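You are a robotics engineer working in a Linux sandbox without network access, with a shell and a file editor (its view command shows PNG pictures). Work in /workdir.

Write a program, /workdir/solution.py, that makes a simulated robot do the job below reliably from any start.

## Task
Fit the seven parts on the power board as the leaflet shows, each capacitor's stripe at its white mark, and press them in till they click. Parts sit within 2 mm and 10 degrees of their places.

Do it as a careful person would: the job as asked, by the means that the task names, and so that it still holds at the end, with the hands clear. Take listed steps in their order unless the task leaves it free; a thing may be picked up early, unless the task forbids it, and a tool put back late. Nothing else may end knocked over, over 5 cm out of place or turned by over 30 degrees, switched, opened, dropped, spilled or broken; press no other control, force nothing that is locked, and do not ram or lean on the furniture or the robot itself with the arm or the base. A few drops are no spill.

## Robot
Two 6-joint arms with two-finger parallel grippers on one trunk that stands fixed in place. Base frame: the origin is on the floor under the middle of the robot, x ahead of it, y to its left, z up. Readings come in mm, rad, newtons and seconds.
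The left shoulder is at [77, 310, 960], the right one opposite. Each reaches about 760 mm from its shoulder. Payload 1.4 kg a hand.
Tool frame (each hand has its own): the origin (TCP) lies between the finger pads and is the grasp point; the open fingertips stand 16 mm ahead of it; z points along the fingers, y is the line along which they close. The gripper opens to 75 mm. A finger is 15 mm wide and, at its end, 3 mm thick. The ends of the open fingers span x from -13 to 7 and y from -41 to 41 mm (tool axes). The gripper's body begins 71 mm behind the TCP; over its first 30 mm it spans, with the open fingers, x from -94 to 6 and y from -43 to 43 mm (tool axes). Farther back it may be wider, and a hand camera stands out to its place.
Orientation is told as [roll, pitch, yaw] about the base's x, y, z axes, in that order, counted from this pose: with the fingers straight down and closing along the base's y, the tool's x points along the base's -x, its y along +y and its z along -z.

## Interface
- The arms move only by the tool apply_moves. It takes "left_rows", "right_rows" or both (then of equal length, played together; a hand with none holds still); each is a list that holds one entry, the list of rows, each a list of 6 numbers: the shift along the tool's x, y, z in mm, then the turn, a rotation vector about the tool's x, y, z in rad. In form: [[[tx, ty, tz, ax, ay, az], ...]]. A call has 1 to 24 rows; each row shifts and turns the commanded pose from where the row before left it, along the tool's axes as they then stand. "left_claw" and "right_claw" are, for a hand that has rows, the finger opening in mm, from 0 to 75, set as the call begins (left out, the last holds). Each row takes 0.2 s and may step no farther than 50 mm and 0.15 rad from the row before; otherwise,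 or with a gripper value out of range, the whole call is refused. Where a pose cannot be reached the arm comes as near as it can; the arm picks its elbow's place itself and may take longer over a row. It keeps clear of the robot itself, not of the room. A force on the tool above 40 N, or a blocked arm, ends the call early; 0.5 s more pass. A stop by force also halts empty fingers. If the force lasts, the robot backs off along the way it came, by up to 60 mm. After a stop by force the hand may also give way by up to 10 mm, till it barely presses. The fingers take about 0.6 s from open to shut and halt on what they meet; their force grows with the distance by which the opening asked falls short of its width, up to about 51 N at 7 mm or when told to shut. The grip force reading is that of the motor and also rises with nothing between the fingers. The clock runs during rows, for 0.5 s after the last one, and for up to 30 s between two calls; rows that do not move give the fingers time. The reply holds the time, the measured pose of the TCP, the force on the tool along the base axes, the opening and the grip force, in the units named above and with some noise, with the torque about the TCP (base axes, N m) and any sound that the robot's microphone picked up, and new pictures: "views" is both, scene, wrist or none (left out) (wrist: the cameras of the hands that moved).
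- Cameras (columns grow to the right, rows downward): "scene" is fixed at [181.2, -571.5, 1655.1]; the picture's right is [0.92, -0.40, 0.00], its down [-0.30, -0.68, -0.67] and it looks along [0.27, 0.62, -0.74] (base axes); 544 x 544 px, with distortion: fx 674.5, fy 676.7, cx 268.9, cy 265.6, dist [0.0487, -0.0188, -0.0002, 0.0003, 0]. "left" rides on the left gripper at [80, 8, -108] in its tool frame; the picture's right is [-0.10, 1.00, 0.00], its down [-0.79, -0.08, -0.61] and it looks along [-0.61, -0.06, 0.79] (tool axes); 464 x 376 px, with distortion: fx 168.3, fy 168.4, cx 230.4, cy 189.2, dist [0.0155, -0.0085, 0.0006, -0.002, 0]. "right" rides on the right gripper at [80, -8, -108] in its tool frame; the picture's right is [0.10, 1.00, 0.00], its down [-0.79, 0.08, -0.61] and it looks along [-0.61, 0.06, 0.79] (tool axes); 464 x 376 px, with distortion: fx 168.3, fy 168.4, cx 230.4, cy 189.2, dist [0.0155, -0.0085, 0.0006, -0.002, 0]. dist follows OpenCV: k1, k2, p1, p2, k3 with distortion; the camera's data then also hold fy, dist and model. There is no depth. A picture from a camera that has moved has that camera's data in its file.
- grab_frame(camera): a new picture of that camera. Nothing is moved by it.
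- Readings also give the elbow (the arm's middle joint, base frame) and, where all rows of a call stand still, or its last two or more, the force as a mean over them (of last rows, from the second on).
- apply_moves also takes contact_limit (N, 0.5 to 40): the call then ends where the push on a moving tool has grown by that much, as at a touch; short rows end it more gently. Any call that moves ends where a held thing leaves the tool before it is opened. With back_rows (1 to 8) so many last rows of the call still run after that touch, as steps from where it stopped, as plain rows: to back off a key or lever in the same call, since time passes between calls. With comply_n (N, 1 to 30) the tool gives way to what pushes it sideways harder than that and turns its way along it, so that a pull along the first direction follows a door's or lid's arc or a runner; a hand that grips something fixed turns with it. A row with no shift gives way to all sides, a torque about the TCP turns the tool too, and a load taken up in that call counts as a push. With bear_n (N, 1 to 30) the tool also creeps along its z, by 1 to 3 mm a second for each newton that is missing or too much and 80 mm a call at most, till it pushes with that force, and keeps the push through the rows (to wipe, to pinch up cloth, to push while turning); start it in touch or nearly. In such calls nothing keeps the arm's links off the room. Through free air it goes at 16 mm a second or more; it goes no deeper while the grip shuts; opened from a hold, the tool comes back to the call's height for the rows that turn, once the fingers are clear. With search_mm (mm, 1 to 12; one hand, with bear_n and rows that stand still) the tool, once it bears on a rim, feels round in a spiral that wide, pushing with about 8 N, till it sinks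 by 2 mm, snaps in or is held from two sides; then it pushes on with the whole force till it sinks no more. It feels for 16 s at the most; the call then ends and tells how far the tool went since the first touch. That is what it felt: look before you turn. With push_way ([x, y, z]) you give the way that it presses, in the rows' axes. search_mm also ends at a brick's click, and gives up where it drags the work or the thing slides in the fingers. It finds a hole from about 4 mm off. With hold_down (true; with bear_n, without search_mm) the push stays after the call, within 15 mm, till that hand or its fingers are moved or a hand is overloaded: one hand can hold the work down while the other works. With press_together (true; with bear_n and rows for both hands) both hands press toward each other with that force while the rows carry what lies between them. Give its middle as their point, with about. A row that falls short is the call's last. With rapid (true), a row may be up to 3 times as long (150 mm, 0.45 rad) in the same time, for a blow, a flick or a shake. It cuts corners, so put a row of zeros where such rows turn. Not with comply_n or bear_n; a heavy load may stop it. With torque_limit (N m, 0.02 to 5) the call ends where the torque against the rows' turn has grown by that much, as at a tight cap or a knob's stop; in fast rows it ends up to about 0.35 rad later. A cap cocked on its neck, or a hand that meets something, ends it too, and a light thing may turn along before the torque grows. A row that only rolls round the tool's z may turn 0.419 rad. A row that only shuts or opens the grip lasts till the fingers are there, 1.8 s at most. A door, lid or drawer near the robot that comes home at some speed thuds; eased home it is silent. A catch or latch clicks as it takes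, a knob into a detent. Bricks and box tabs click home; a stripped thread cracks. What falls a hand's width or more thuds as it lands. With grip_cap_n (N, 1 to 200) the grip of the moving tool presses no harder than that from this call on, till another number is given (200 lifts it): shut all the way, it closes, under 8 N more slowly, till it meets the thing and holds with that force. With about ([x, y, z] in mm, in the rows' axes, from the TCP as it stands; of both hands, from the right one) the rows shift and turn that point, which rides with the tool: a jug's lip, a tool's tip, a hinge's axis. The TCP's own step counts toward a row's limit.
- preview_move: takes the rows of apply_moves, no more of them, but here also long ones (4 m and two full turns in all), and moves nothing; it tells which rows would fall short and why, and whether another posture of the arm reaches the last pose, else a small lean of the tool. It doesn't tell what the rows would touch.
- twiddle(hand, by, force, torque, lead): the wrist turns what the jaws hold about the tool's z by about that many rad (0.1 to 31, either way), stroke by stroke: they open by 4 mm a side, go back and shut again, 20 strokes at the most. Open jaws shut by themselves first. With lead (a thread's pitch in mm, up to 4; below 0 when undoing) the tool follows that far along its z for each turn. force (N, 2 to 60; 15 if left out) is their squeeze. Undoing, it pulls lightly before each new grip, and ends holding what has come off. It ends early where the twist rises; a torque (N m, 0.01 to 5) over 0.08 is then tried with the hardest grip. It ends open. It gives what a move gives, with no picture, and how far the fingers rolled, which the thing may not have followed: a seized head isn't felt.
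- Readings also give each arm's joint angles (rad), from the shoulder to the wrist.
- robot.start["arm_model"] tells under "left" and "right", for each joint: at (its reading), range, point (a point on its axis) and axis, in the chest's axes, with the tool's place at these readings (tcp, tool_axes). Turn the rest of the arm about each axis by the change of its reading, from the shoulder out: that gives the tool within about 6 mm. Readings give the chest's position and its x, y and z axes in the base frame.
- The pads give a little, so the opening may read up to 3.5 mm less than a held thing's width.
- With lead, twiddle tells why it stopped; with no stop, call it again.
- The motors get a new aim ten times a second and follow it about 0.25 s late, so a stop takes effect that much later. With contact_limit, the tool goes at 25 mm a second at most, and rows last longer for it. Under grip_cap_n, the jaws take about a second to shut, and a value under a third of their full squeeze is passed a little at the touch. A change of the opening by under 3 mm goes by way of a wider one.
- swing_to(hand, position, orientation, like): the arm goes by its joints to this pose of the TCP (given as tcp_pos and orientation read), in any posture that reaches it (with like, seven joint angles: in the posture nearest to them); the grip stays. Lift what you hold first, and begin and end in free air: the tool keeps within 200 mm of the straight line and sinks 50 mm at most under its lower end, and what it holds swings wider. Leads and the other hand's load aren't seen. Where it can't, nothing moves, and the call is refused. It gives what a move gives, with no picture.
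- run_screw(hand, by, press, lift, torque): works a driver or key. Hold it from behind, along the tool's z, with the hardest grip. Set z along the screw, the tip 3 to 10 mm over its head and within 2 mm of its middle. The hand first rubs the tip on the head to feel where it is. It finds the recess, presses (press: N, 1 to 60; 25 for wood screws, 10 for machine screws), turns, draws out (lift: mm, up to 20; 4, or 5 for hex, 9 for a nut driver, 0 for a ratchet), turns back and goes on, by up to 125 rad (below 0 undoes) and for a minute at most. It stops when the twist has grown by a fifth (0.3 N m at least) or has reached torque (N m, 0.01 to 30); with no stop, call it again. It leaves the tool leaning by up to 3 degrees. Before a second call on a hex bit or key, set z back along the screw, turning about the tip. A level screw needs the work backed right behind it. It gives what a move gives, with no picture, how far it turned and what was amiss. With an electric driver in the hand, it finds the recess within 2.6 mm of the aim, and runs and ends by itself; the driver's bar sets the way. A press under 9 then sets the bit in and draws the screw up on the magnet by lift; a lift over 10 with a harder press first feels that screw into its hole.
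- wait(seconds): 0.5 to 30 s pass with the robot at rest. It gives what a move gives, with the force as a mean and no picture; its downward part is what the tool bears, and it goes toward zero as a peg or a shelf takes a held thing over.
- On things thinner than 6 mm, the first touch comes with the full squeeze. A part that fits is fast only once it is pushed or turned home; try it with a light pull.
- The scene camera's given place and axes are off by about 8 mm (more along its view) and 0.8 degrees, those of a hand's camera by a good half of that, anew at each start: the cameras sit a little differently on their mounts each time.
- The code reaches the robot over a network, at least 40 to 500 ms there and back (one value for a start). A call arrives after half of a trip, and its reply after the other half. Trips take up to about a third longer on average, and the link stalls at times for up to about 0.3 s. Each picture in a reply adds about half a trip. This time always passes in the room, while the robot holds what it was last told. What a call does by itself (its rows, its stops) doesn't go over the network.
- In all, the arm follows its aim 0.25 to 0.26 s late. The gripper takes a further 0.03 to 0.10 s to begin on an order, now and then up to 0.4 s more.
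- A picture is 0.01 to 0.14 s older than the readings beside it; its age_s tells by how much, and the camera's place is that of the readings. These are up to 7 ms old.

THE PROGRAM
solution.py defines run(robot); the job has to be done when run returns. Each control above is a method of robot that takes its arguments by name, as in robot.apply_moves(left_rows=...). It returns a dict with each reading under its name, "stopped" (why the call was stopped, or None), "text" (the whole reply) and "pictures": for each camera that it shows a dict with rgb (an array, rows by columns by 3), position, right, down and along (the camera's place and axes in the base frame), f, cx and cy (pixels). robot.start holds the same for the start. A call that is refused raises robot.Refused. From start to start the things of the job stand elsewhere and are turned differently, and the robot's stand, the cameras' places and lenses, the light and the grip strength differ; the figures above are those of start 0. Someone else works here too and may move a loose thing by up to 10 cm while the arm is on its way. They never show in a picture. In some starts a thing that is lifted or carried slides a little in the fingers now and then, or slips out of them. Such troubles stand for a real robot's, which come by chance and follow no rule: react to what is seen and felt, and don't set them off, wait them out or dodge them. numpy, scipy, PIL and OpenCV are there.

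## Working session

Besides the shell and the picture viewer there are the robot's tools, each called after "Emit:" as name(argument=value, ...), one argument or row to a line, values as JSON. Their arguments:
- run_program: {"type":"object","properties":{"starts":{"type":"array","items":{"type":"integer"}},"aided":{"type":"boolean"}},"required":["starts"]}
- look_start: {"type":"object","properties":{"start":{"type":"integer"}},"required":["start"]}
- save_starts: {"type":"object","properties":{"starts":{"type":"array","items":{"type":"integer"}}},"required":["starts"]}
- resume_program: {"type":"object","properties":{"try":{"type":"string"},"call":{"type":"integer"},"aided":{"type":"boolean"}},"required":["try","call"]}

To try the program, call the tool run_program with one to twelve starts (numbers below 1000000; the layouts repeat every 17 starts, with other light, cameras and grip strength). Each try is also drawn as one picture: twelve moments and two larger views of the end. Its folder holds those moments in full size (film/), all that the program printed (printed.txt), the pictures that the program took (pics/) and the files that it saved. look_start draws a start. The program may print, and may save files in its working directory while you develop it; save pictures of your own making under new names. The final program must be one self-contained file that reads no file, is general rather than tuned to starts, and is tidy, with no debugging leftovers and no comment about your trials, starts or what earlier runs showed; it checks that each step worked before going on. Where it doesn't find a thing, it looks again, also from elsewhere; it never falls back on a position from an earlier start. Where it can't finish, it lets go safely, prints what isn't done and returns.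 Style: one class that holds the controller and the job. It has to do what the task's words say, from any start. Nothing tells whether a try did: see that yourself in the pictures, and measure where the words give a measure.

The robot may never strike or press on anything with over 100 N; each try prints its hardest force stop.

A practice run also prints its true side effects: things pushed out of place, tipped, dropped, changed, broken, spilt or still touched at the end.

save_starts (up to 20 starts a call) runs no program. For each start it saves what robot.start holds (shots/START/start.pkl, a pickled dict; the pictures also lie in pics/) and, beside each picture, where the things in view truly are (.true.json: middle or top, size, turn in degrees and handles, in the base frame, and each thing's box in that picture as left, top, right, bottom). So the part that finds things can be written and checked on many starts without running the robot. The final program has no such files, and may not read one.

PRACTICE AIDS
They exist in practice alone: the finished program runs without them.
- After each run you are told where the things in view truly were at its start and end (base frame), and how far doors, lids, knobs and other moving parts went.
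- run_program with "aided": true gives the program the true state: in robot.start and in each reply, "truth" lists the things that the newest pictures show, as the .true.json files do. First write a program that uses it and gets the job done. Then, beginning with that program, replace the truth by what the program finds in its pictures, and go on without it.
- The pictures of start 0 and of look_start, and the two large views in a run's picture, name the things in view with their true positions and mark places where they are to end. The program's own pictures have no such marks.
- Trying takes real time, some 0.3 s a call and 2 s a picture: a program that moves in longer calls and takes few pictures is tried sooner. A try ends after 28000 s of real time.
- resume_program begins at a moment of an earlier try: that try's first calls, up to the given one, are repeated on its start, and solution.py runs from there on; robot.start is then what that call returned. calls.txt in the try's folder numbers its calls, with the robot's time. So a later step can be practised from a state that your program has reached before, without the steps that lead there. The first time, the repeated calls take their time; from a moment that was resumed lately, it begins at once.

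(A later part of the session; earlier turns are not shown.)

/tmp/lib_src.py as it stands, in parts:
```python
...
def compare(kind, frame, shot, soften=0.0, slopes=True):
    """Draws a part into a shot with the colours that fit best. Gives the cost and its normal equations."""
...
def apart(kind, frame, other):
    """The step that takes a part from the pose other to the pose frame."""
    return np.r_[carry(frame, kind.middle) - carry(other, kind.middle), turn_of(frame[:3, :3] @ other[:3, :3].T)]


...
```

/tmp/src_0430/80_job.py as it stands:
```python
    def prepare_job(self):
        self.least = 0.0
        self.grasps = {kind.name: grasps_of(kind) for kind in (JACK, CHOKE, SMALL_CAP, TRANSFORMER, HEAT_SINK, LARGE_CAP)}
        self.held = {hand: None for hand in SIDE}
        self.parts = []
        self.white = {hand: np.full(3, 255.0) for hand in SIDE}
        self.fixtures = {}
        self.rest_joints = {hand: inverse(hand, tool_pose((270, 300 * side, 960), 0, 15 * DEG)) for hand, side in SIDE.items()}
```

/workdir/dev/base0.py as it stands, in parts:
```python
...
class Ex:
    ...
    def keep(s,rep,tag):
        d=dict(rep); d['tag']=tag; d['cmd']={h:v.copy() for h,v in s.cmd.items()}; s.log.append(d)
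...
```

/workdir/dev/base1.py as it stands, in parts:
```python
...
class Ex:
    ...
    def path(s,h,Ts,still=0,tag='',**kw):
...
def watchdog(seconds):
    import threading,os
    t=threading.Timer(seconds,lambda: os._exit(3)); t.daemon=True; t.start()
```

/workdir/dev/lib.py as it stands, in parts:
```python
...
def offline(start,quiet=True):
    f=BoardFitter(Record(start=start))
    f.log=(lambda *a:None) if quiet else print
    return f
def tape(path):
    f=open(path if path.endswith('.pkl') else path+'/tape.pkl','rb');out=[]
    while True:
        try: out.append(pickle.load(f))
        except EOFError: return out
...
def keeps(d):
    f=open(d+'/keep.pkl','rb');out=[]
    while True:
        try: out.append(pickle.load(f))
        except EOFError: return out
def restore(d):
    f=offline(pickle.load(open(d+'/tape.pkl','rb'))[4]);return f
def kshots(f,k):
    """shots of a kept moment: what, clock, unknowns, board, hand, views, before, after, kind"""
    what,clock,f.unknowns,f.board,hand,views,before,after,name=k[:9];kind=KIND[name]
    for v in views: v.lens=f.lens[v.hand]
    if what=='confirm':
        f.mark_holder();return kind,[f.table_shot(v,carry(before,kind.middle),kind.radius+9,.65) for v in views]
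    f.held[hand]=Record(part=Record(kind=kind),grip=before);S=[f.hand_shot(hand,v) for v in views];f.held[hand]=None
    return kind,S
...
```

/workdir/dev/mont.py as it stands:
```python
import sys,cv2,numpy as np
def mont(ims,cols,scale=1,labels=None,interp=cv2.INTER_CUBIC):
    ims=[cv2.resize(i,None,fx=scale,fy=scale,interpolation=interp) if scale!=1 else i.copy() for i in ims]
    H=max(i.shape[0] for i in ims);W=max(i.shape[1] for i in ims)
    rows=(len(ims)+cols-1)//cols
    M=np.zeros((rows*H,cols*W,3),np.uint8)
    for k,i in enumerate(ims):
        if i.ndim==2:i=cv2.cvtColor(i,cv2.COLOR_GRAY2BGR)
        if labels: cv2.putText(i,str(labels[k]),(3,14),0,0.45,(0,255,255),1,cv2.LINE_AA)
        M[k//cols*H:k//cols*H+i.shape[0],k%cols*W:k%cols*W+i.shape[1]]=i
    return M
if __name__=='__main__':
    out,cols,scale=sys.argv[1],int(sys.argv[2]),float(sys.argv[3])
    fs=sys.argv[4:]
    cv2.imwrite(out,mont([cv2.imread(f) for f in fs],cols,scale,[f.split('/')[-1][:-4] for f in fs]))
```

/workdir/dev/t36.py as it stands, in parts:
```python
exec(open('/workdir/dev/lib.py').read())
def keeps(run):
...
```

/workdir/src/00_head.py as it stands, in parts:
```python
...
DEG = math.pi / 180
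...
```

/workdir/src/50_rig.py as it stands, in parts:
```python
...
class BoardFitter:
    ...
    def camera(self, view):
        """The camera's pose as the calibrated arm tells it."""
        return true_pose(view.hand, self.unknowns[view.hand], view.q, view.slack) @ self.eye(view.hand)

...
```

```bash
cd /workdir; python3 - <<'E'
s=open('dev/lib.py').read()
s=s.replace("""    f=offline(pickle.load(open(d+'/tape.pkl','rb'))[4]);return f""","""    if not os.path.exists(d+'/tape.pkl'): return offline(pickle.load(open('/workdir/shots/%s/start.pkl'%d.split('start')[-1],'rb')))
    f=offline(pickle.load(open(d+'/tape.pkl','rb'))[4]);return f""")
open('dev/lib.py','w').write(s)
E
cat > /tmp/g1.py <<'E'
exec(open('/workdir/dev/lib.py').read())
watchdog(400)
for d in sorted(glob.glob('/workdir/runs/01[67]*/keep.pkl')):
    d=os.path.dirname(d)
    if not os.path.exists('/workdir/shots/'+d[-4:]): continue
    f=restore(d);out=[]
    for k in keeps(d):
        if k[0]!='grip': continue
        kind,S=kshots(f,k)
        a,b=(compare(kind,p,S[0],slopes=False) for p in (k[6],k[7]))
        off=apart(kind,k[7],k[6]);ray=S[0].camera[:3,2];al=off[:3]@ray
        out.append('%s%d %.2f>%.2f a%.0f c%.1f t%.0f%s'%(kind.name[0],k[1],a.miss,b.miss,al,norm(off[:3]-al*ray),off[4]/DEG,' WORSE' if b.miss>a.miss+.04 else ''))
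    print(d[-4:],' | '.join(out))
E
OMP_NUM_THREADS=1 timeout 450 python3 /tmp/g1.py; cat dev/rec.py
```

```text
1742 b282 0.03>0.03 a-0 c0.1 t-0 | r337 0.18>0.18 a0 c0.3 t-0 | r357 0.18>0.17 a-0 c0.8 t-0 | r377 0.18>0.16 a-0 c0.8 t-0 | s443 0.11>0.10 a0 c0.7 t0 | s563 0.20>0.18 a0 c0.7 t0 | s634 0.12>0.12 a0 c0.3 t0 | t684 0.10>0.09 a-1 c0.2 t1 | h740 0.05>0.04 a0 c0.2 t0 | h794 0.07>0.04 a-0 c0.5 t-0 | l846 0.06>0.05 a-0 c0.4 t0 | l867 0.04>0.04 a0 c0.2 t0 | l887 0.06>0.06 a-2 c0.9 t-0 | l907 0.06>0.06 a-1 c0.2 t0
1745 r456 0.22>0.21 a1 c0.4 t1 | r509 0.10>0.09 a0 c0.4 t-0 | s564 0.14>0.13 a-0 c0.1 t0 | s623 0.15>0.09 a-0 c0.9 t0 | s644 0.15>0.12 a-0 c0.6 t1 | s667 0.17>0.11 a0 c0.7 t0 | s689 0.17>0.12 a-0 c0.6 t1 | s772 0.17>0.17 a0 c0.5 t0
1750 b267 0.12>0.03 a-0 c1.1 t0 | b288 0.15>0.04 a-0 c1.4 t0 | b311 0.16>0.04 a-0 c1.7 t0 | b335 0.17>0.04 a-0 c1.8 t0 | r385 0.14>0.13 a0 c0.2 t-0 | r404 0.11>0.10 a0 c0.2 t-0 | r423 0.11>0.11 a0 c0.2 t0 | s490 0.14>0.10 a-0 c0.8 t-0 | s543 0.10>0.09 a-0 c0.7 t-0 | t594 0.11>0.10 a-2 c0.0 t-0 | h641 0.07>0.06 a-0 c0.2 t-0 | l700 0.08>0.04 a-1 c1.0 t-0
1753 b340 0.28>0.26 a1 c0.2 t0 | b382 0.08>0.07 a0 c0.5 t-0 | r430 0.17>0.16 a1 c0.1 t1 | r483 0.10>0.09 a1 c0.5 t-0 | r490 0.12>0.13 a-4 c0.5 t-1 | r497 0.12>0.13 a-4 c0.6 t-1 | s548 0.19>0.14 a-0 c0.7 t1 | s558 0.18>0.13 a-3 c0.6 t1 | s616 0.10>0.08 a0 c0.3 t-0 | t695 0.14>0.11 a0 c0.4 t0 | l1197 0.42>0.40 a-2 c0.5 t-0 | l1202 0.37>0.31 a-0 c0.2 t2
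1755 b386 0.04>0.04 a0 c0.1 t-0 | b986 0.10>0.08 a0 c0.2 t0 | b1042 0.12>0.10 a-0 c0.3 t-1 | b1047 0.09>0.07 a-1 c0.4 t-2 | b1057 0.10>0.07 a-2 c0.5 t-2 | b1063 0.11>0.07 a-2 c0.5 t-2 | b1073 0.11>0.08 a-1 c0.6 t-2 | b1079 0.10>0.07 a-1 c0.5 t-2 | b1089 0.11>0.08 a-2 c0.5 t-2 | b1100 0.11>0.08 a-1 c0.6 t-2 | b1106 0.08>0.06 a-1 c0.4 t-2 | b1116 0.11>0.08 a-2 c0.6 t-2 | b1307 0.07>0.05 a-0 c0.4 t-0 | b1317 0.06>0.06 a-4 c0.3 t-2 | b1327 0.05>0.05 a-4 c0.4 t-1 | b1337 0.05>0.04 a-4 c0.3 t-1 | b1347 0.05>0.05 a-4 c0.3 t-1 | b1353 0.04>0.04 a-4 c0.3 t-1 | b1363 0.05>0.06 a-4 c0.2 t-1 | b1374 0.05>0.05 a-4 c0.3 t-1 | b1384 0.04>0.04 a-4 c0.2 t-1
1760 b369 0.09>0.09 a0 c0.1 t-0 | b413 0.15>0.08 a-0 c0.5 t-0 | b418 0.14>0.06 a2 c0.6 t-2 | r471 0.21>0.21 a-0 c0.1 t-0 | s552 0.12>0.07 a-0 c0.9 t-0 | s609 0.07>0.06 a0 c0.2 t-0 | s614 0.09>0.08 a-2 c0.6 t-1 | t931 0.06>0.06 a0 c0.1 t-0 | t977 0.32>0.27 a-1 c0.2 t-2 | t987 0.24>0.16 a-0 c0.3 t-5 | t993 0.23>0.16 a-1 c0.3 t-5 | t999 0.16>0.10 a-1 c0.3 t-5 | t1009 0.22>0.14 a-1 c0.3 t-5 | t1020 0.22>0.14 a-2 c0.3 t-5 | t1026 0.17>0.11 a-2 c0.3 t-5 | t1031 0.16>0.10 a-2 c0.2 t-4 | t1042 0.22>0.14 a-1 c0.2 t-5 | t1052 0.24>0.15 a-1 c0.2 t-5
1761 b436 0.14>0.14 a-0 c0.2 t-0 | r488 0.12>0.12 a0 c0.2 t-0 | s549 0.09>0.09 a0 c0.2 t-0 | s555 0.14>0.13 a-2 c0.1 t1 | s605 0.12>0.12 a0 c0.2 t0 | s615 0.11>0.10 a-3 c0.3 t0 | t680 0.14>0.10 a-1 c0.6 t1 | h743 0.24>0.23 a0 c0.1 t0 | h797 0.17>0.10 a0 c0.6 t-0 | l1085 0.14>0.14 a-1 c0.3 t-0 | l1133 0.06>0.04 a1 c0.5 t-1
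1764 b456 0.12>0.08 a-0 c0.6 t-0 | r683 0.16>0.16 a-0 c0.2 t0 | r733 0.13>0.13 a0 c0.4 t-0 | s788 0.05>0.05 a0 c0.1 t0 | s794 0.07>0.07 a-1 c0.4 t-1 | s800 0.09>0.07 a-0 c0.8 t-1 | s862 0.07>0.07 a0 c0.5 t-0 | s867 0.08>0.07 a1 c0.7 t-0 | s873 0.08>0.08 a-0 c0.2 t1 | t935 0.09>0.08 a-0 c0.4 t0 | t940 0.08>0.07 a-3 c0.2 t-0 | t951 0.08>0.07 a-3 c0.1 t-0

import ctypes; _trim=ctypes.CDLL('libc.so.6').malloc_trim
class Tape:
    """records every call and reply"""
    def __init__(s,robot):
        s.robot=robot; s.Refused=robot.Refused; s.f=open('tape.pkl','wb'); s.n=0; s.tag=''; s.start=robot.start; s.put('start',{},robot.start)
    def put(s,name,k,r):
        pickle.dump((s.n,name,k,s.tag,r),s.f); s.f.flush(); s.n+=1
    def __getattr__(s,name):
        def call(**k):
            _trim(0); r=getattr(s.robot,name)(**k); s.put(name,k,r); return r
        return call
```

```bash
cd /workdir; ls; wc -l src/*; cat dev/dbg.py dev/p9.py; ls runs | tail -30; df -h /workdir | tail -1; free -m
```

```text
dev
pics
runs
shots
solution.py
src
start0
   217 src/00_head.py
   173 src/10_cam.py
    80 src/20_hand.py
   160 src/30_parts.py
    90 src/35_grasp.py
   345 src/40_fit.py
   114 src/45_map.py
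   267 src/50_rig.py
   162 src/60_plan.py
   440 src/65_survey.py
   185 src/68_choose.py
   218 src/70_hold.py
   117 src/75_insert.py
    81 src/80_job.py
  2649 total

import os, pickle, time, threading, sys, json
np.set_printoptions(precision=2, suppress=True, linewidth=220)
def watchdog(seconds):
    t=threading.Timer(seconds,lambda: os._exit(3)); t.daemon=True; t.start()
def _log(self,*a):
    if not hasattr(self,'_out'): self._out=open('out.txt','w')
    print('%.0f'%self.reply['clock'],*[('%.2f'%x if isinstance(x,(float,np.floating)) else x) for x in a],file=self._out,flush=True)
BoardFitter.log=_log
def deg6(t): return np.asarray(t)*[1,1,1,1/DEG,1/DEG,1/DEG]
def _keep(self,what,*a):
    import copy
    def slim(x):
        if isinstance(x,list): return [slim(y) for y in x]
        if isinstance(x,Record) and hasattr(x,'lens'): x=copy.copy(x);x.lens=None
        return x
    with open('keep.pkl','ab') as o: pickle.dump((what,self.reply['clock'],dict(self.unknowns),self.board,*map(slim,a)),o)
BoardFitter.keep=_keep
def extra(f): return [l for l in f.reply['text'].split('\n') if not l.startswith(('left_','right_','chest','clock','right joints','left joints'))] or ''
ALWAYS=True;LIMIT=1300
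def _versus(self,kind,frame):
    """where the truth is against this pose: shift of the centre, yaw and tilt"""
    r=vars(self.robot).get('robot') if isinstance(self.robot,(Record,)) or type(self.robot).__name__=='Tape' else None; exact=r.exact if type(r).__name__=='Fake' else None
    if exact:
        return min((deg6(apart(kind,frame,p@pose(rot_z(s)))) for k,p in exact() if k is kind for s in (0,math.pi)[:1+kind.half_turn]),key=lambda d:norm(d[:3])+norm(d[3:])/20)
    T=[t for t in self.reply.get('truth') or [] if t['name']==kind.name]
    c=carry(frame,(0,0,(kind.height-5)/2))
    if not T: return ''
    t=min(T,key=lambda t:norm(c-t['centre']))
    return 'vs %s yaw %.0f/%.0f tilt %.0f/%.0f'%(np.round(c-t['centre'],1),np.degrees(np.arctan2(frame[1,0],frame[0,0])),t['yaw'],np.degrees(np.arccos(np.clip(frame[2,2],-1,1))),t['tilt'])
def _safe(self,*a):
    try: return _versus(self,*a)
    except Exception as e: return 'versus? %r'%e
BoardFitter.versus=_safe

def run(robot):
    watchdog(4200)
    f=BoardFitter(Tape(robot))
    try: f.run()
    except Exception:
        import traceback; f.log(traceback.format_exc()); print(traceback.format_exc()[-400:])
    import resource; f.log('END',time.process_time(),f.robot.n,resource.getrusage(0).ru_maxrss//1024,'MB')
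014_start1711
014_start1715
015_start1717
015_start1718
015_start1720
015_start1722
015_start1723
015_start1725
015_start1726
015_start1727
015_start1728
015_start1729
015_start1732
015_start1733
016_start1734
016_start1742
016_start1745
016_start1750
017_start1752
017_start1753
017_start1754
017_start1755
017_start1756
017_start1757
017_start1758
017_start1760
017_start1761
017_start1763
017_start1764
017_start1765
/dev/vda        252G  4.4G   77G   6% /
               total        used        free      shared  buff/cache   available
Mem:            3984         341        3278          13         588        3642
Swap:              0           0           0
```

```bash
cd /workdir; cat src/75_insert.py src/80_job.py
```

```text
    # ------------------------------------------------------------ setting a part into the board

    def hidden_on_board(self, view):
        held = self.held[view.hand]
        return self.hidden_in(view, (), self.seated() + [(held.part.kind, self.tool(view.hand) @ held.grip)])

    def aim_at(self, hand, seat):
        """Holds the part just over its seat and looks. Gives the seat's pose as this hand's camera has it."""
        held = self.held[hand]
        self.straight(hand, shift(z=17) @ self.board @ seat @ inv(held.grip), views="wrist")
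        view = self.look(hand)
        seen = self.sight_board(view, hidden=self.hidden_on_board(view))
        self.check_grip(hand, view)
        return (self.camera(view) @ inv(view.on_board) if seen else self.board) @ seat

    def check_stand(self, hand, aim):
        """Looks while the pins stand beside their holes. Gives by how much the arm missed its aim on the board."""
        held, view = self.held[hand], self.look(hand)
        seen = self.match_print(view, hidden=self.hidden_on_board(view))
        board = self.eye(hand) @ inv(seen.on_board) if seen else None
        miss = (inv(board @ aim) @ held.grip)[:3, 3] * (1, 1, 0) if seen else np.zeros(3)
        before = held.grip  #DBG
        self.check_grip(hand, view, board)
        if seen: self.log("stand", held.part.kind.name, "before", deg6(twist_of(inv(board @ aim) @ before)), "after", deg6(twist_of(inv(board @ aim) @ held.grip)))  #DBG
        if seen: self.keep("stand", hand, [view], before, held.grip, held.part.kind.name, board @ aim)  #DBG
        return miss

    def feel_in(self, hand, seat, steps):
        """Lowers the pins onto the board, rubs them round in a spiral so that they drop into their holes, and presses."""
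        rows, phase = [(0, 0, z, 0, (0, 0, 0)) for z in (12, 10.5, 9, 7.5, 6, 4.5, 3)], self.chance.uniform(0, 2 * math.pi)
        for k in range(steps):
            x, y, _ = rot_z(phase + k * 60 * DEG)[:, 0] * math.sin((k + 1) * math.pi / (steps + 1)) ** 0.7
            if steps > 20: x, y, _ = rot_z(phase + k * 66 * DEG)[:, 0] * np.interp(k, (0, 9, steps), (0.4, 1.3, 0.1))  #DBG
            rows.append((2.5 * x, 2.5 * y, 3, 4 * DEG * math.sin(1.37 * k + 0.7), (0.45 * x, 0.45 * y, -1.5)))
        rows += [(0, 0, 0, 0, (0, 0, -push)) for push in (3.5, 5)]
        play = self.unknowns[hand][12:18]
        aims, commands, side = [self.joints[hand] + play * self.slack[hand]], [], np.zeros(6)
        for x, y, z, yaw, force in rows:
            tool = seat @ pose(rot_z(yaw), (x, y, z)) @ inv(self.held[hand].grip)
            aims.append(self.joints_near(hand, tool) + play * self.slack[hand])
            side = np.clip(side + (aims[-1] - aims[-2]) / 0.001, -1, 1)
            commands.append(self.pushing(hand, aims[-1], seat[:3, 3], seat[:3, :3] @ force) + (DEAD_BAND - play) * side)
        self.drive({hand: commands}, 0)
        self.log("  pressed", deg6(twist_of(inv(seat) @ self.tool(hand) @ self.held[hand].grip)), self.force(hand), self.heard)  #DBG

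    def press(self, hand, point, forces):
        """Presses down at a point with these forces in turn, from where the arm stands."""
        q = self.joints[hand]
        self.drive({hand: [self.pushing(hand, q, point, -force * UP) for force in forces]}, 0)

    def clicked(self):
        """Tells whether the last thing heard is a part snapping in."""
        return bool(self.heard) and self.heard[-1] != "pop"

    def insert(self, hand, seat):
        held = self.held[hand]
        part = held.part
        self.travel(hand, self.joints_near(hand, shift(z=HOVER) @ self.board @ seat @ inv(held.grip)))
        self.heard = []
        try:
            frame, lag = self.aim_at(hand, seat), np.zeros(3)
            for count in range(9):
                x, y, spin = max(count - 1, 0) * self.chance.normal(0, (0.2, 0.2, 0.5 * DEG))
                aside = pose(rot_z(spin), (x, y, 0))
                steps = 14
                steps = (14, 32)[(int(self.reply["clock"] * 10)) % 2]  #DBG
                self.log("CYCLE", part.kind.name, count, steps, aside[:3, 3], lag)  #DBG
                self.feel_in(hand, frame @ aside @ pose(None, -lag), steps)
                if not self.clicked() and (self.tool(hand) @ held.grip)[2, 3] < frame[2, 3] + 0.3:
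                    self.press(hand, frame[:3, 3], (8, 11, 14))
                if self.clicked():
                    self.press(hand, frame[:3, 3], (4, 2.5))
                    if self.clicked():
                        return self.let_go(hand, seat)
                lag = np.clip(lag + 0.5 * self.check_stand(hand, seat @ aside), -3, 3)
            held.doubt, part.ways = 1.0, [Record(turn=turned, cost=0.0) for turned in [np.eye(4)] + part.kind.twins]
            self.shunned[hand].append(self.joints[hand])
            raise Mishap(f"the {part.kind.name} doesn't go into its holes")
        except Mishap:
            self.lift(hand)
            raise

    def let_go(self, hand, seat):
        """Opens the fingers as far as there is room, and leaves the seated part."""
        held, tool = self.held[hand], self.tool(hand)[None]
        part, self.held[hand] = held.part, None
        gaps = {room: self.hand_gaps(hand, shift(z=4) @ tool, round(held.width + room))[0] for room in (RELEASE_ROOM, 12, 18)}
        part.pose, part.seated = self.board @ seat, True
        self.set_claw(hand, held.width + max(room for room, gap in gaps.items() if gap > min(gaps[RELEASE_ROOM] - 0.5, 4)))
        self.log("released", self.opening(hand), self.heard)  #DBG
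        try:
            self.lift(hand)
        finally:
            part.fast = self.clicked()

    def press_home(self, part):
        """Presses on a seated part's top with the shut fingers."""
        top = np.r_[part.kind.tips.mean(0)[:2] * 0.5, part.kind.height]
        pokes = np.array([(tool_pose(top, yaw * DEG, pitch * DEG) @ shift(z=-TIP_Z), 0, 100, top)
                          for yaw in range(0, 360, 20) for pitch in (0, 15, 30)], GRASP)
        costs = {hand: self.grasp_costs(hand, part.pose, pokes, 0, HOVER * UP, part) for hand in SIDE}
        hand = min(SIDE, key=lambda hand: costs[hand].min())
        if costs[hand].min() == np.inf:
            raise Mishap(f"no hand gets at the {part.kind.name}'s top")
        target = part.pose @ pokes["tool"][costs[hand].argmin()]
        self.claw[hand] = 0.0
        self.travel(hand, self.joints_near(hand, shift(z=30) @ target))
        lead = self.approach(hand, shift(z=9) @ target, 16 * UP)
        self.heard = []
        way = self.against_friction(hand, [self.joints_near(hand, shift(z=z) @ target) for z in (6, 3, 0)], lead)
        self.drive({hand: way + [self.pushing(hand, way[-1], target[:3, 3], -force * UP) for force in (3, 6, 9)]})
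        self.lift(hand)
        part.fast = self.clicked()
        if not part.fast:
            self.shunned[hand].append(way[-1])
            raise Mishap(f"the {part.kind.name} doesn't click")

    # ------------------------------------------------------------ the job

    def prepare_job(self):
        self.chance = np.random.default_rng(0)
        self.grasps = {kind.name: grasps_of(kind) for kind in (JACK, CHOKE, SMALL_CAP, TRANSFORMER, HEAT_SINK, LARGE_CAP)}
        self.held = {hand: None for hand in SIDE}
        self.shunned = {hand: [] for hand in SIDE}
        self.parts = [Record(kind=kind, place=place, pose=None, last_seen=None, seated=False, fast=False,
                             laid_down=0, doubted=0, searches=0) for kind, place in LEAFLET]
        self.white = {hand: np.full(3, 255.0) for hand in SIDE}
        self.fixtures = dict(SURROUNDINGS)
        self.open_table = np.zeros((len(MAP_Y), len(MAP_X)), bool)
        self.rest_joints = {hand: inverse(hand, tool_pose((265, 400 * side, 960), 0, 15 * DEG)) for hand, side in SIDE.items()}
        self.aloft = np.tile(np.eye(4), (12000, 1, 1))
        self.aloft[:, :3, :3] = Rotation.from_quat(self.chance.normal(size=(12000, 4))).as_matrix()
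        self.aloft[:, :3, 3] = self.chance.uniform((300, -120, 855), (420, 120, 960), (12000, 3))

    def advance(self, part):
        """Takes a part one step on its way into the board."""
        hand = self.holder(part)
        if part.seated:
            self.press_home(part)
        elif hand is None and part.pose is None:
            self.find_again(part)
        elif hand is None:
            self.pick(part)
        elif self.held[hand].doubt:
            self.inspect(hand)
        else:
            plan = self.plan(part, {hand: (grasp_of(part.kind, self.held[hand].grip)[None], np.zeros(1))}, True)
            self.log("PLAN", part.kind.name, hand, plan.cost, "seat" if plan.seat is not None else ("pass", plan.take["width"], plan.take["area"], self.passing_costs(hand, grasp_of(part.kind, self.held[hand].grip), plan.take[None])) if plan.take is not None else "lay", grasp_of(part.kind, self.held[hand].grip)["area"])  #DBG
            if plan.seat is not None:
                self.insert(hand, plan.seat)
            elif plan.take is not None:
                self.hand_over(hand, plan)
            else:
                self.lay_down(hand, self.best_laying(hand))

    def attempt(self, step, *arguments):
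        """Tells whether a step worked, and prints why if it didn't."""
        try:
            step(*arguments)
        except (Mishap, self.robot.Refused) as mishap:
            print(f"Setback: {mishap}.")
            self.log("!!!", mishap)  #DBG
            return False
        return True

    def fit(self, part):
        self.shunned, setbacks = {hand: [] for hand in SIDE}, 0
        self.log("=====", part.kind.name, time.process_time())  #DBG
        for _ in range(40):
            setbacks += not self.attempt(self.advance, part)
            if part.fast or setbacks > SETBACKS or part.searches > 1 and part.pose is None and not self.holder(part):
                break
            if self.reply["clock"] > LIMIT: break  #DBG
        for hand in SIDE:
            if self.held[hand]:
                self.attempt(self.put_away, hand)

    def put_away(self, hand):
        frames, costs = self.laying_options(hand, on_pins=True)
        if costs.min() == np.inf:
            raise Mishap(f"the {hand} hand can't lay its part down")
        self.lay_down(hand, frames[costs.argmin()])

    def run(self):
        if any(self.attempt(self.survey) for _ in range(2)):
            self.attempt(self.find_parts, list(SIDE))
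            for part in self.parts:
                if self.reply["clock"] > LIMIT: break  #DBG
                if not any(self.held.values()):
                    self.fit(part)
            for hand in list(SIDE) * 2:
                self.attempt(self.park, hand)
        undone = [part.kind.name for part in self.parts if not part.fast]
        print("Not fitted: " + ", ".join(undone) + "." if undone else "All seven parts have clicked in.")


def run(robot):
    BoardFitter(robot).run()
```

```bash
cd /workdir; cat src/70_hold.py
```

```text
    # ------------------------------------------------------------ a part in the hand

    def hand_shot(self, hand, view, step=0.5):
        """A shot of the part that a hand holds, in that hand's tool frame."""
        held, other = self.held[hand], inv(view.other) @ self.eye(view.hand)
        kind = held.part.kind
        shot = make_shot(view, self.eye(hand) if view.hand == hand else other, carry(held.grip, kind.middle),
                         kind.radius + 9, step)
        shot.cover = np.minimum(self.own_hand(view, shot.rays, 0.8, shot.turned),
                                finger_depth(shot.rays, other @ shot.turned, view.other_opening, 1.5))
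        shot.slip = 0.1 if view.hand == hand else 2.5
        return shot

    def line_up(self, view):
        """Corrects where a view has the other hand, by the part that this holds."""
        held = self.held[OTHER[view.hand]]
        for reach in (6, 1.5):
            move = lined_up(held.part.kind, held.grip, self.hand_shot(OTHER[view.hand], view, 0.9), reach)
            view.other = view.other @ pose(None, move)

    def check_grip(self, hand, view, board=None):
        """Follows small shifts of a part in the fingers; after a larger one it has to be inspected anew.

        If its pins stand on the board, given in the tool's frame, that tells how far it is from the camera."""
        held, loose = self.held[hand], 1 if board is None else 2
        kind = held.part.kind
        prior = holding_prior(kind, held.anchor, 0.8 * loose, 0.015 * loose, 0.1)
        fit = refine(kind, held.grip, [self.hand_shot(hand, view)],
                     prior if board is None else standing_prior(kind, prior, board), (1, 0.5, 0, 0))
        off = apart(kind, fit.pose, held.anchor)
        self.log("grip", hand, kind.name, deg6(off), "miss", fit.miss, fit.area, fit.cost, self.versus(kind, self.tool(hand) @ fit.pose))  #DBG
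        self.keep("grip", hand, [view], held.anchor, fit.pose, kind.name)  #DBG
        held.grip = fit.pose
        if norm(off[:3]) > 2.5 * loose or abs(off[4]) > 3 * DEG * loose:
            held.doubt = 1.0
            raise Mishap(f"the {kind.name} has shifted in the fingers")

    def show(self, hand, side):
        """Turns a side of the held part, given in the tool's frame, to the other hand's camera. Gives both views."""
        held, other = self.held[hand], OTHER[hand]
        tools, costs = self.aloft_poses(hand)
        costs = (costs - 4 * tools[:, :3, :3] @ side @ unit((-0.3, -0.8 * SIDE[hand], 0.55))
                 + 0.4 * abs(self.rough_joints(hand, tools) - self.joints[hand]).max(1))
        for q in (self.joints_for(hand, tools[k]) for k in np.argsort(costs)[:30]):
            if q is not None and self.room_gap(self.stance(hand, q)) > 20:
                self.travel(hand, q, views="wrist")
                break
        own, tool = self.look(hand), self.tool(hand)
        centre, facing = carry(tool @ held.grip, held.part.kind.middle), tool[:3, :3] @ side

        def cost(eye):
            way, radius = unit(eye - centre), held.part.kind.radius
            behind = centre - way * np.arange(radius + 12, 300, 8)[:, None]
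            near_hand = hand_distance(carry(inv(tool), behind), hand, held.width) - radius
            near_fixture = min(box_distance(carry(box.back, behind), box.half).min() for box in self.fixtures.values())
            return (norm(eye - centre) / 70 - 4 * way @ facing + 1.5 * ramp(-near_hand.min(), -5, radius)
                    + 0.5 * ramp(-near_fixture, -40, 0))

        q = self.viewpoint(other, centre, cost, (95, 115, 145), (10, 25, 40, 55), held.part.kind.radius + 2)
        if q is None:
            self.shunned[hand].append(self.joints[hand])
            raise Mishap(f"the {other} hand's camera gets no view of the {held.part.kind.name}")
        self.travel(other, q, views="wrist")
        view = self.look(other)
        self.park(other)
        self.line_up(view)
        return [own, view]

    def inspect(self, hand):
        """Shows the held part to the other hand's camera till it is sure how the part sits in the fingers."""
        held = self.held[hand]
        part, kind, seen = held.part, held.part.kind, [unit(self.eye(hand)[:3, 3])]
        for _ in range(4):
            ratings = ((SIDES @ np.transpose(seen)).max(1) + 0.6 * SIDES[:, 1] ** 2 + 4 * ramp(-SIDES[:, 2], 0.2, 0.8)
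                       + 2 * kind.round * SIDES @ held.grip[:3, 1])
            views = self.show(hand, SIDES[ratings.argmin()])
            seen.append(unit((inv(views[1].other) @ self.eye(OTHER[hand]))[:3, 3] - carry(held.grip, kind.middle)))
            shots, fits = [self.hand_shot(hand, view) for view in views], []
            ways = part.ways + [Record(turn=twin, cost=SURE) for twin in kind.twins]
            for way, lean in itertools.product(ways, (0, -0.25, 0.25) if held.doubt >= 1 else [0]):
                anchor = held.grip @ way.turn
                hold = pinch_of(kind, anchor)
                if (way is ways[0] or not lean) and hold.width == held.width:
                    anchor = centred(kind, anchor)
                    prior = holding_prior(kind, anchor, 0.8 + 2 * held.doubt, 0.02 + 0.2 * held.doubt, 0.4)
                    fits.append(refine(kind, nudged(kind, anchor, lean * np.eye(6)[4]), shots, prior, (2, 1, 0.5, 0, 0)))
                    fits[-1].cost += way.cost
            best = weigh(part, fits)
            self.log("inspect", kind.name, deg6(apart(kind, best.pose, held.grip)), "sd", deg6(np.sqrt(np.diag(best.spread))), "miss", best.miss, best.area, [int(fit.cost) for fit in fits], [int(way.cost) for way in part.ways], best.slips[1], self.versus(kind, self.tool(hand) @ best.pose))  #DBG
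            self.keep("inspect", hand, views, held.grip, best.pose, kind.name)  #DBG
            held.grip = held.anchor = best.pose
            stripe_seen = not kind.round or best.pose[:3, 2] @ best.spread[3:, 3:] @ best.pose[:3, 2] < (3 * DEG) ** 2
            if stripe_seen and len(part.ways) == 1:
                break
        if not stripe_seen:
            raise Mishap(f"the {kind.name}'s stripe isn't to be seen")
        held.doubt = 0.0

    # ------------------------------------------------------------ taking and giving

    def confirm(self, part, views):
        """Checks in new views that a part still lies in its place. Gives its pose as they tell it."""
        kind, before = part.kind, part.pose
        centre = carry(before, kind.middle)
        older = [view for view, _, _ in self.views_of(centre, part.views, 2)]
        shots = [self.table_shot(view, centre, kind.radius + 9, 0.65, part) for view in views[::-1] + older]
        for number, shot in enumerate(shots):
            shot.slip = 0.3 if number < len(views) else 2.0
        fits = [refine(kind, before @ way.turn, shots, lying_prior(kind, 0.02, 1.0), (2, 1, 0.5, 0, 0))
                for way in (part.ways if len(views) == 1 else part.ways[:1])]
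        for fit, way in zip(fits, part.ways):
            fit.alone = compare(kind, pose(None, fit.slips[0]) @ fit.pose, shots[0], slopes=False)
            fit.cost = way.cost + EVIDENCE * fit.alone.cost
        best = weigh(part, fits) if len(views) == 1 else fits[0]
        self.log("confirm", kind.name, deg6(apart(kind, best.pose, before)), "miss", best.miss, best.alone.miss, best.alone.area, best.alone.cost, [int(way.cost) for way in part.ways], self.versus(kind, best.pose))  #DBG
        self.keep("confirm", views[0].hand, views[-1:], before, best.pose, kind.name)  #DBG
        if best.alone.area > 80 and best.alone.cost > -0.5 * best.alone.area:
            raise Moved(f"the {kind.name} isn't where it was")
        part.pose = best.pose
        if norm(turn_of(followed(kind, np.eye(4), before, best.pose))) > 25 * DEG:
            raise Mishap(f"the {kind.name} lies otherwise than it seemed")
        if best.miss + best.alone.miss > 0.5 and part.doubted < 2:
            part.doubted += 1
            raise Mishap(f"it isn't clear how the {kind.name} lies")
        return best.pose

    def offered(self, hand, views):
        """The pose of the part that the other hand holds out, as this hand's new views tell it."""
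        held = self.held[OTHER[hand]]
        kind = held.part.kind
        if len(views) == 1:
            self.line_up(views[0])
        else:
            views[-1].other = inv(self.tool(hand)) @ self.camera(views[0]) @ inv(self.eye(hand)) @ views[0].other
        shots = [self.hand_shot(OTHER[hand], view) for view in views]
        for shot in shots:
            shot.slip = 0.3
        trust = trusting(2.2, 2.2, 2.2, 0.015, 0.015, 0.015)
        fit = refine(kind, held.grip, shots, lambda frame: (apart(kind, frame, held.grip), trust), (1.5, 1, 0.5, 0, 0))
        self.log("offered", kind.name, deg6(apart(kind, fit.pose, held.grip)), "lined", twist_of(inv(self.tool(OTHER[hand])) @ self.tool(hand) @ views[-1].other)[:3], "sd", np.sqrt(np.diag(fit.spread))[:3], "miss", fit.miss, fit.area, fit.cost)  #DBG
        self.keep("offered", OTHER[hand], views[-1:], held.grip, fit.pose, kind.name)  #DBG
        return self.tool(hand) @ views[-1].other @ fit.pose

    def close_on(self, hand, hold):
        """Shuts the fingers, gently at first. Tells whether they have the part by this pinch."""
        self.set_claw(hand, 0, 5, grip_cap_n=6)
        self.log("closing", hand, self.opening(hand), hold.width)  #DBG
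        self.set_claw(hand, 0, 2, grip_cap_n=hold.force)
        self.log("closed", hand, self.opening(hand), hold.width, self.reply[hand + "_gripper_force"], self.force(hand))  #DBG
        return abs(self.opening(hand) + 1.0 - hold.width) < 2.0

    def take(self, part, hand, grasp, frame, locate):
        """Grips a part that is expected at frame; locate tells its pose from new views."""
        kind, target, lead, views = part.kind, frame @ grasp["tool"], 0.0, []
        hold = pinch_of(kind, inv(grasp["tool"]))
        self.claw[hand] = hold.width + APPROACH_ROOM
        self.travel(hand, self.joints_near(hand, target @ shift(z=-STAND_OFF)), views="wrist")
        try:
            for short in (13, 0):
                views.append(self.look(hand))
                seen = locate(views)
                target, frame = followed(kind, target, frame, seen), seen
                lead = self.approach(hand, target @ shift(z=-short), -16 * target[:3, 2], lead, 2 if short else 3)
            if not self.close_on(hand, hold):
                self.shunned[hand].append(self.joints[hand])
                self.set_claw(hand, hold.width + APPROACH_ROOM)
                raise Mishap(f"the {hand} hand's fingers missed the {kind.name}")
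        except Mishap:
            self.straight(hand, target @ shift(z=-STAND_OFF))
            raise
        grip = centred(kind, inv(self.tool(hand)) @ frame)
        self.held[hand] = Record(part=part, width=hold.width, grip=grip, anchor=grip, upward=frame[2, :3], doubt=0.0)

    def pick(self, part):
        options = {hand: self.pick_options(part, hand, part.pose) for hand in SIDE}
        plan = self.plan(part, options, True)
        if plan is None:
            self.forget([self.hand_for(part.pose[:3, 3])])
            raise Mishap(f"no hand gets at the {part.kind.name}")
        hand, kind = plan.hand, part.kind
        self.log("PICK", kind.name, hand, plan.cost, "seat" if plan.seat is not None else "pass" if plan.take is not None else "lay", options[hand][0][plan.number]["width"], options[hand][0][plan.number]["area"], (part.pose @ options[hand][0][plan.number]["tool"])[:3, 2])  #DBG
        try:
            self.take(part, hand, options[hand][0][plan.number], part.pose, functools.partial(self.confirm, part))
        except Moved:
            self.forget([self.hand_for(part.pose[:3, 3])])
            raise
        except Mishap:
            part.pose, part.last_seen = None, carry(part.pose, kind.middle)
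            raise
        upright, part.pose = part.pose[2, 2] > 0.99, None
        self.held[hand].doubt = 0.3 if not upright else 0.05 * (kind.round or len(part.ways) > 1)
        if ALWAYS: self.held[hand].doubt += 0.01  #DBG
        self.lift(hand, step=6.0)

    def hand_over(self, hand, plan):
        held, other = self.held[hand], OTHER[hand]
        self.travel(hand, plan.joints, views="wrist")
        self.check_grip(hand, self.look(hand))
        try:
            self.take(held.part, other, plan.take, self.tool(hand) @ held.grip, functools.partial(self.offered, other))
        except Mishap:
            self.shunned[hand].append(plan.joints)
            held.doubt = 0.3
            raise
        self.held[hand], self.held[other].doubt = None, 0.1
        self.set_claw(hand, held.width + RELEASE_ROOM)
        self.withdraw(hand)

    def lay_down(self, hand, frame):
        held = self.held[hand]
        target = frame @ inv(held.grip)
        self.travel(hand, self.joints_near(hand, shift(z=HOVER) @ target))
        self.approach(hand, target, 16 * UP, self.approach(hand, shift(z=10) @ target, 16 * UP, tries=2), 1)
        self.held[hand], held.part.last_seen = None, carry(frame, held.part.kind.middle)
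        held.part.laid_down += 1
        self.set_claw(hand, held.width + RELEASE_ROOM)
        self.lift(hand)
```

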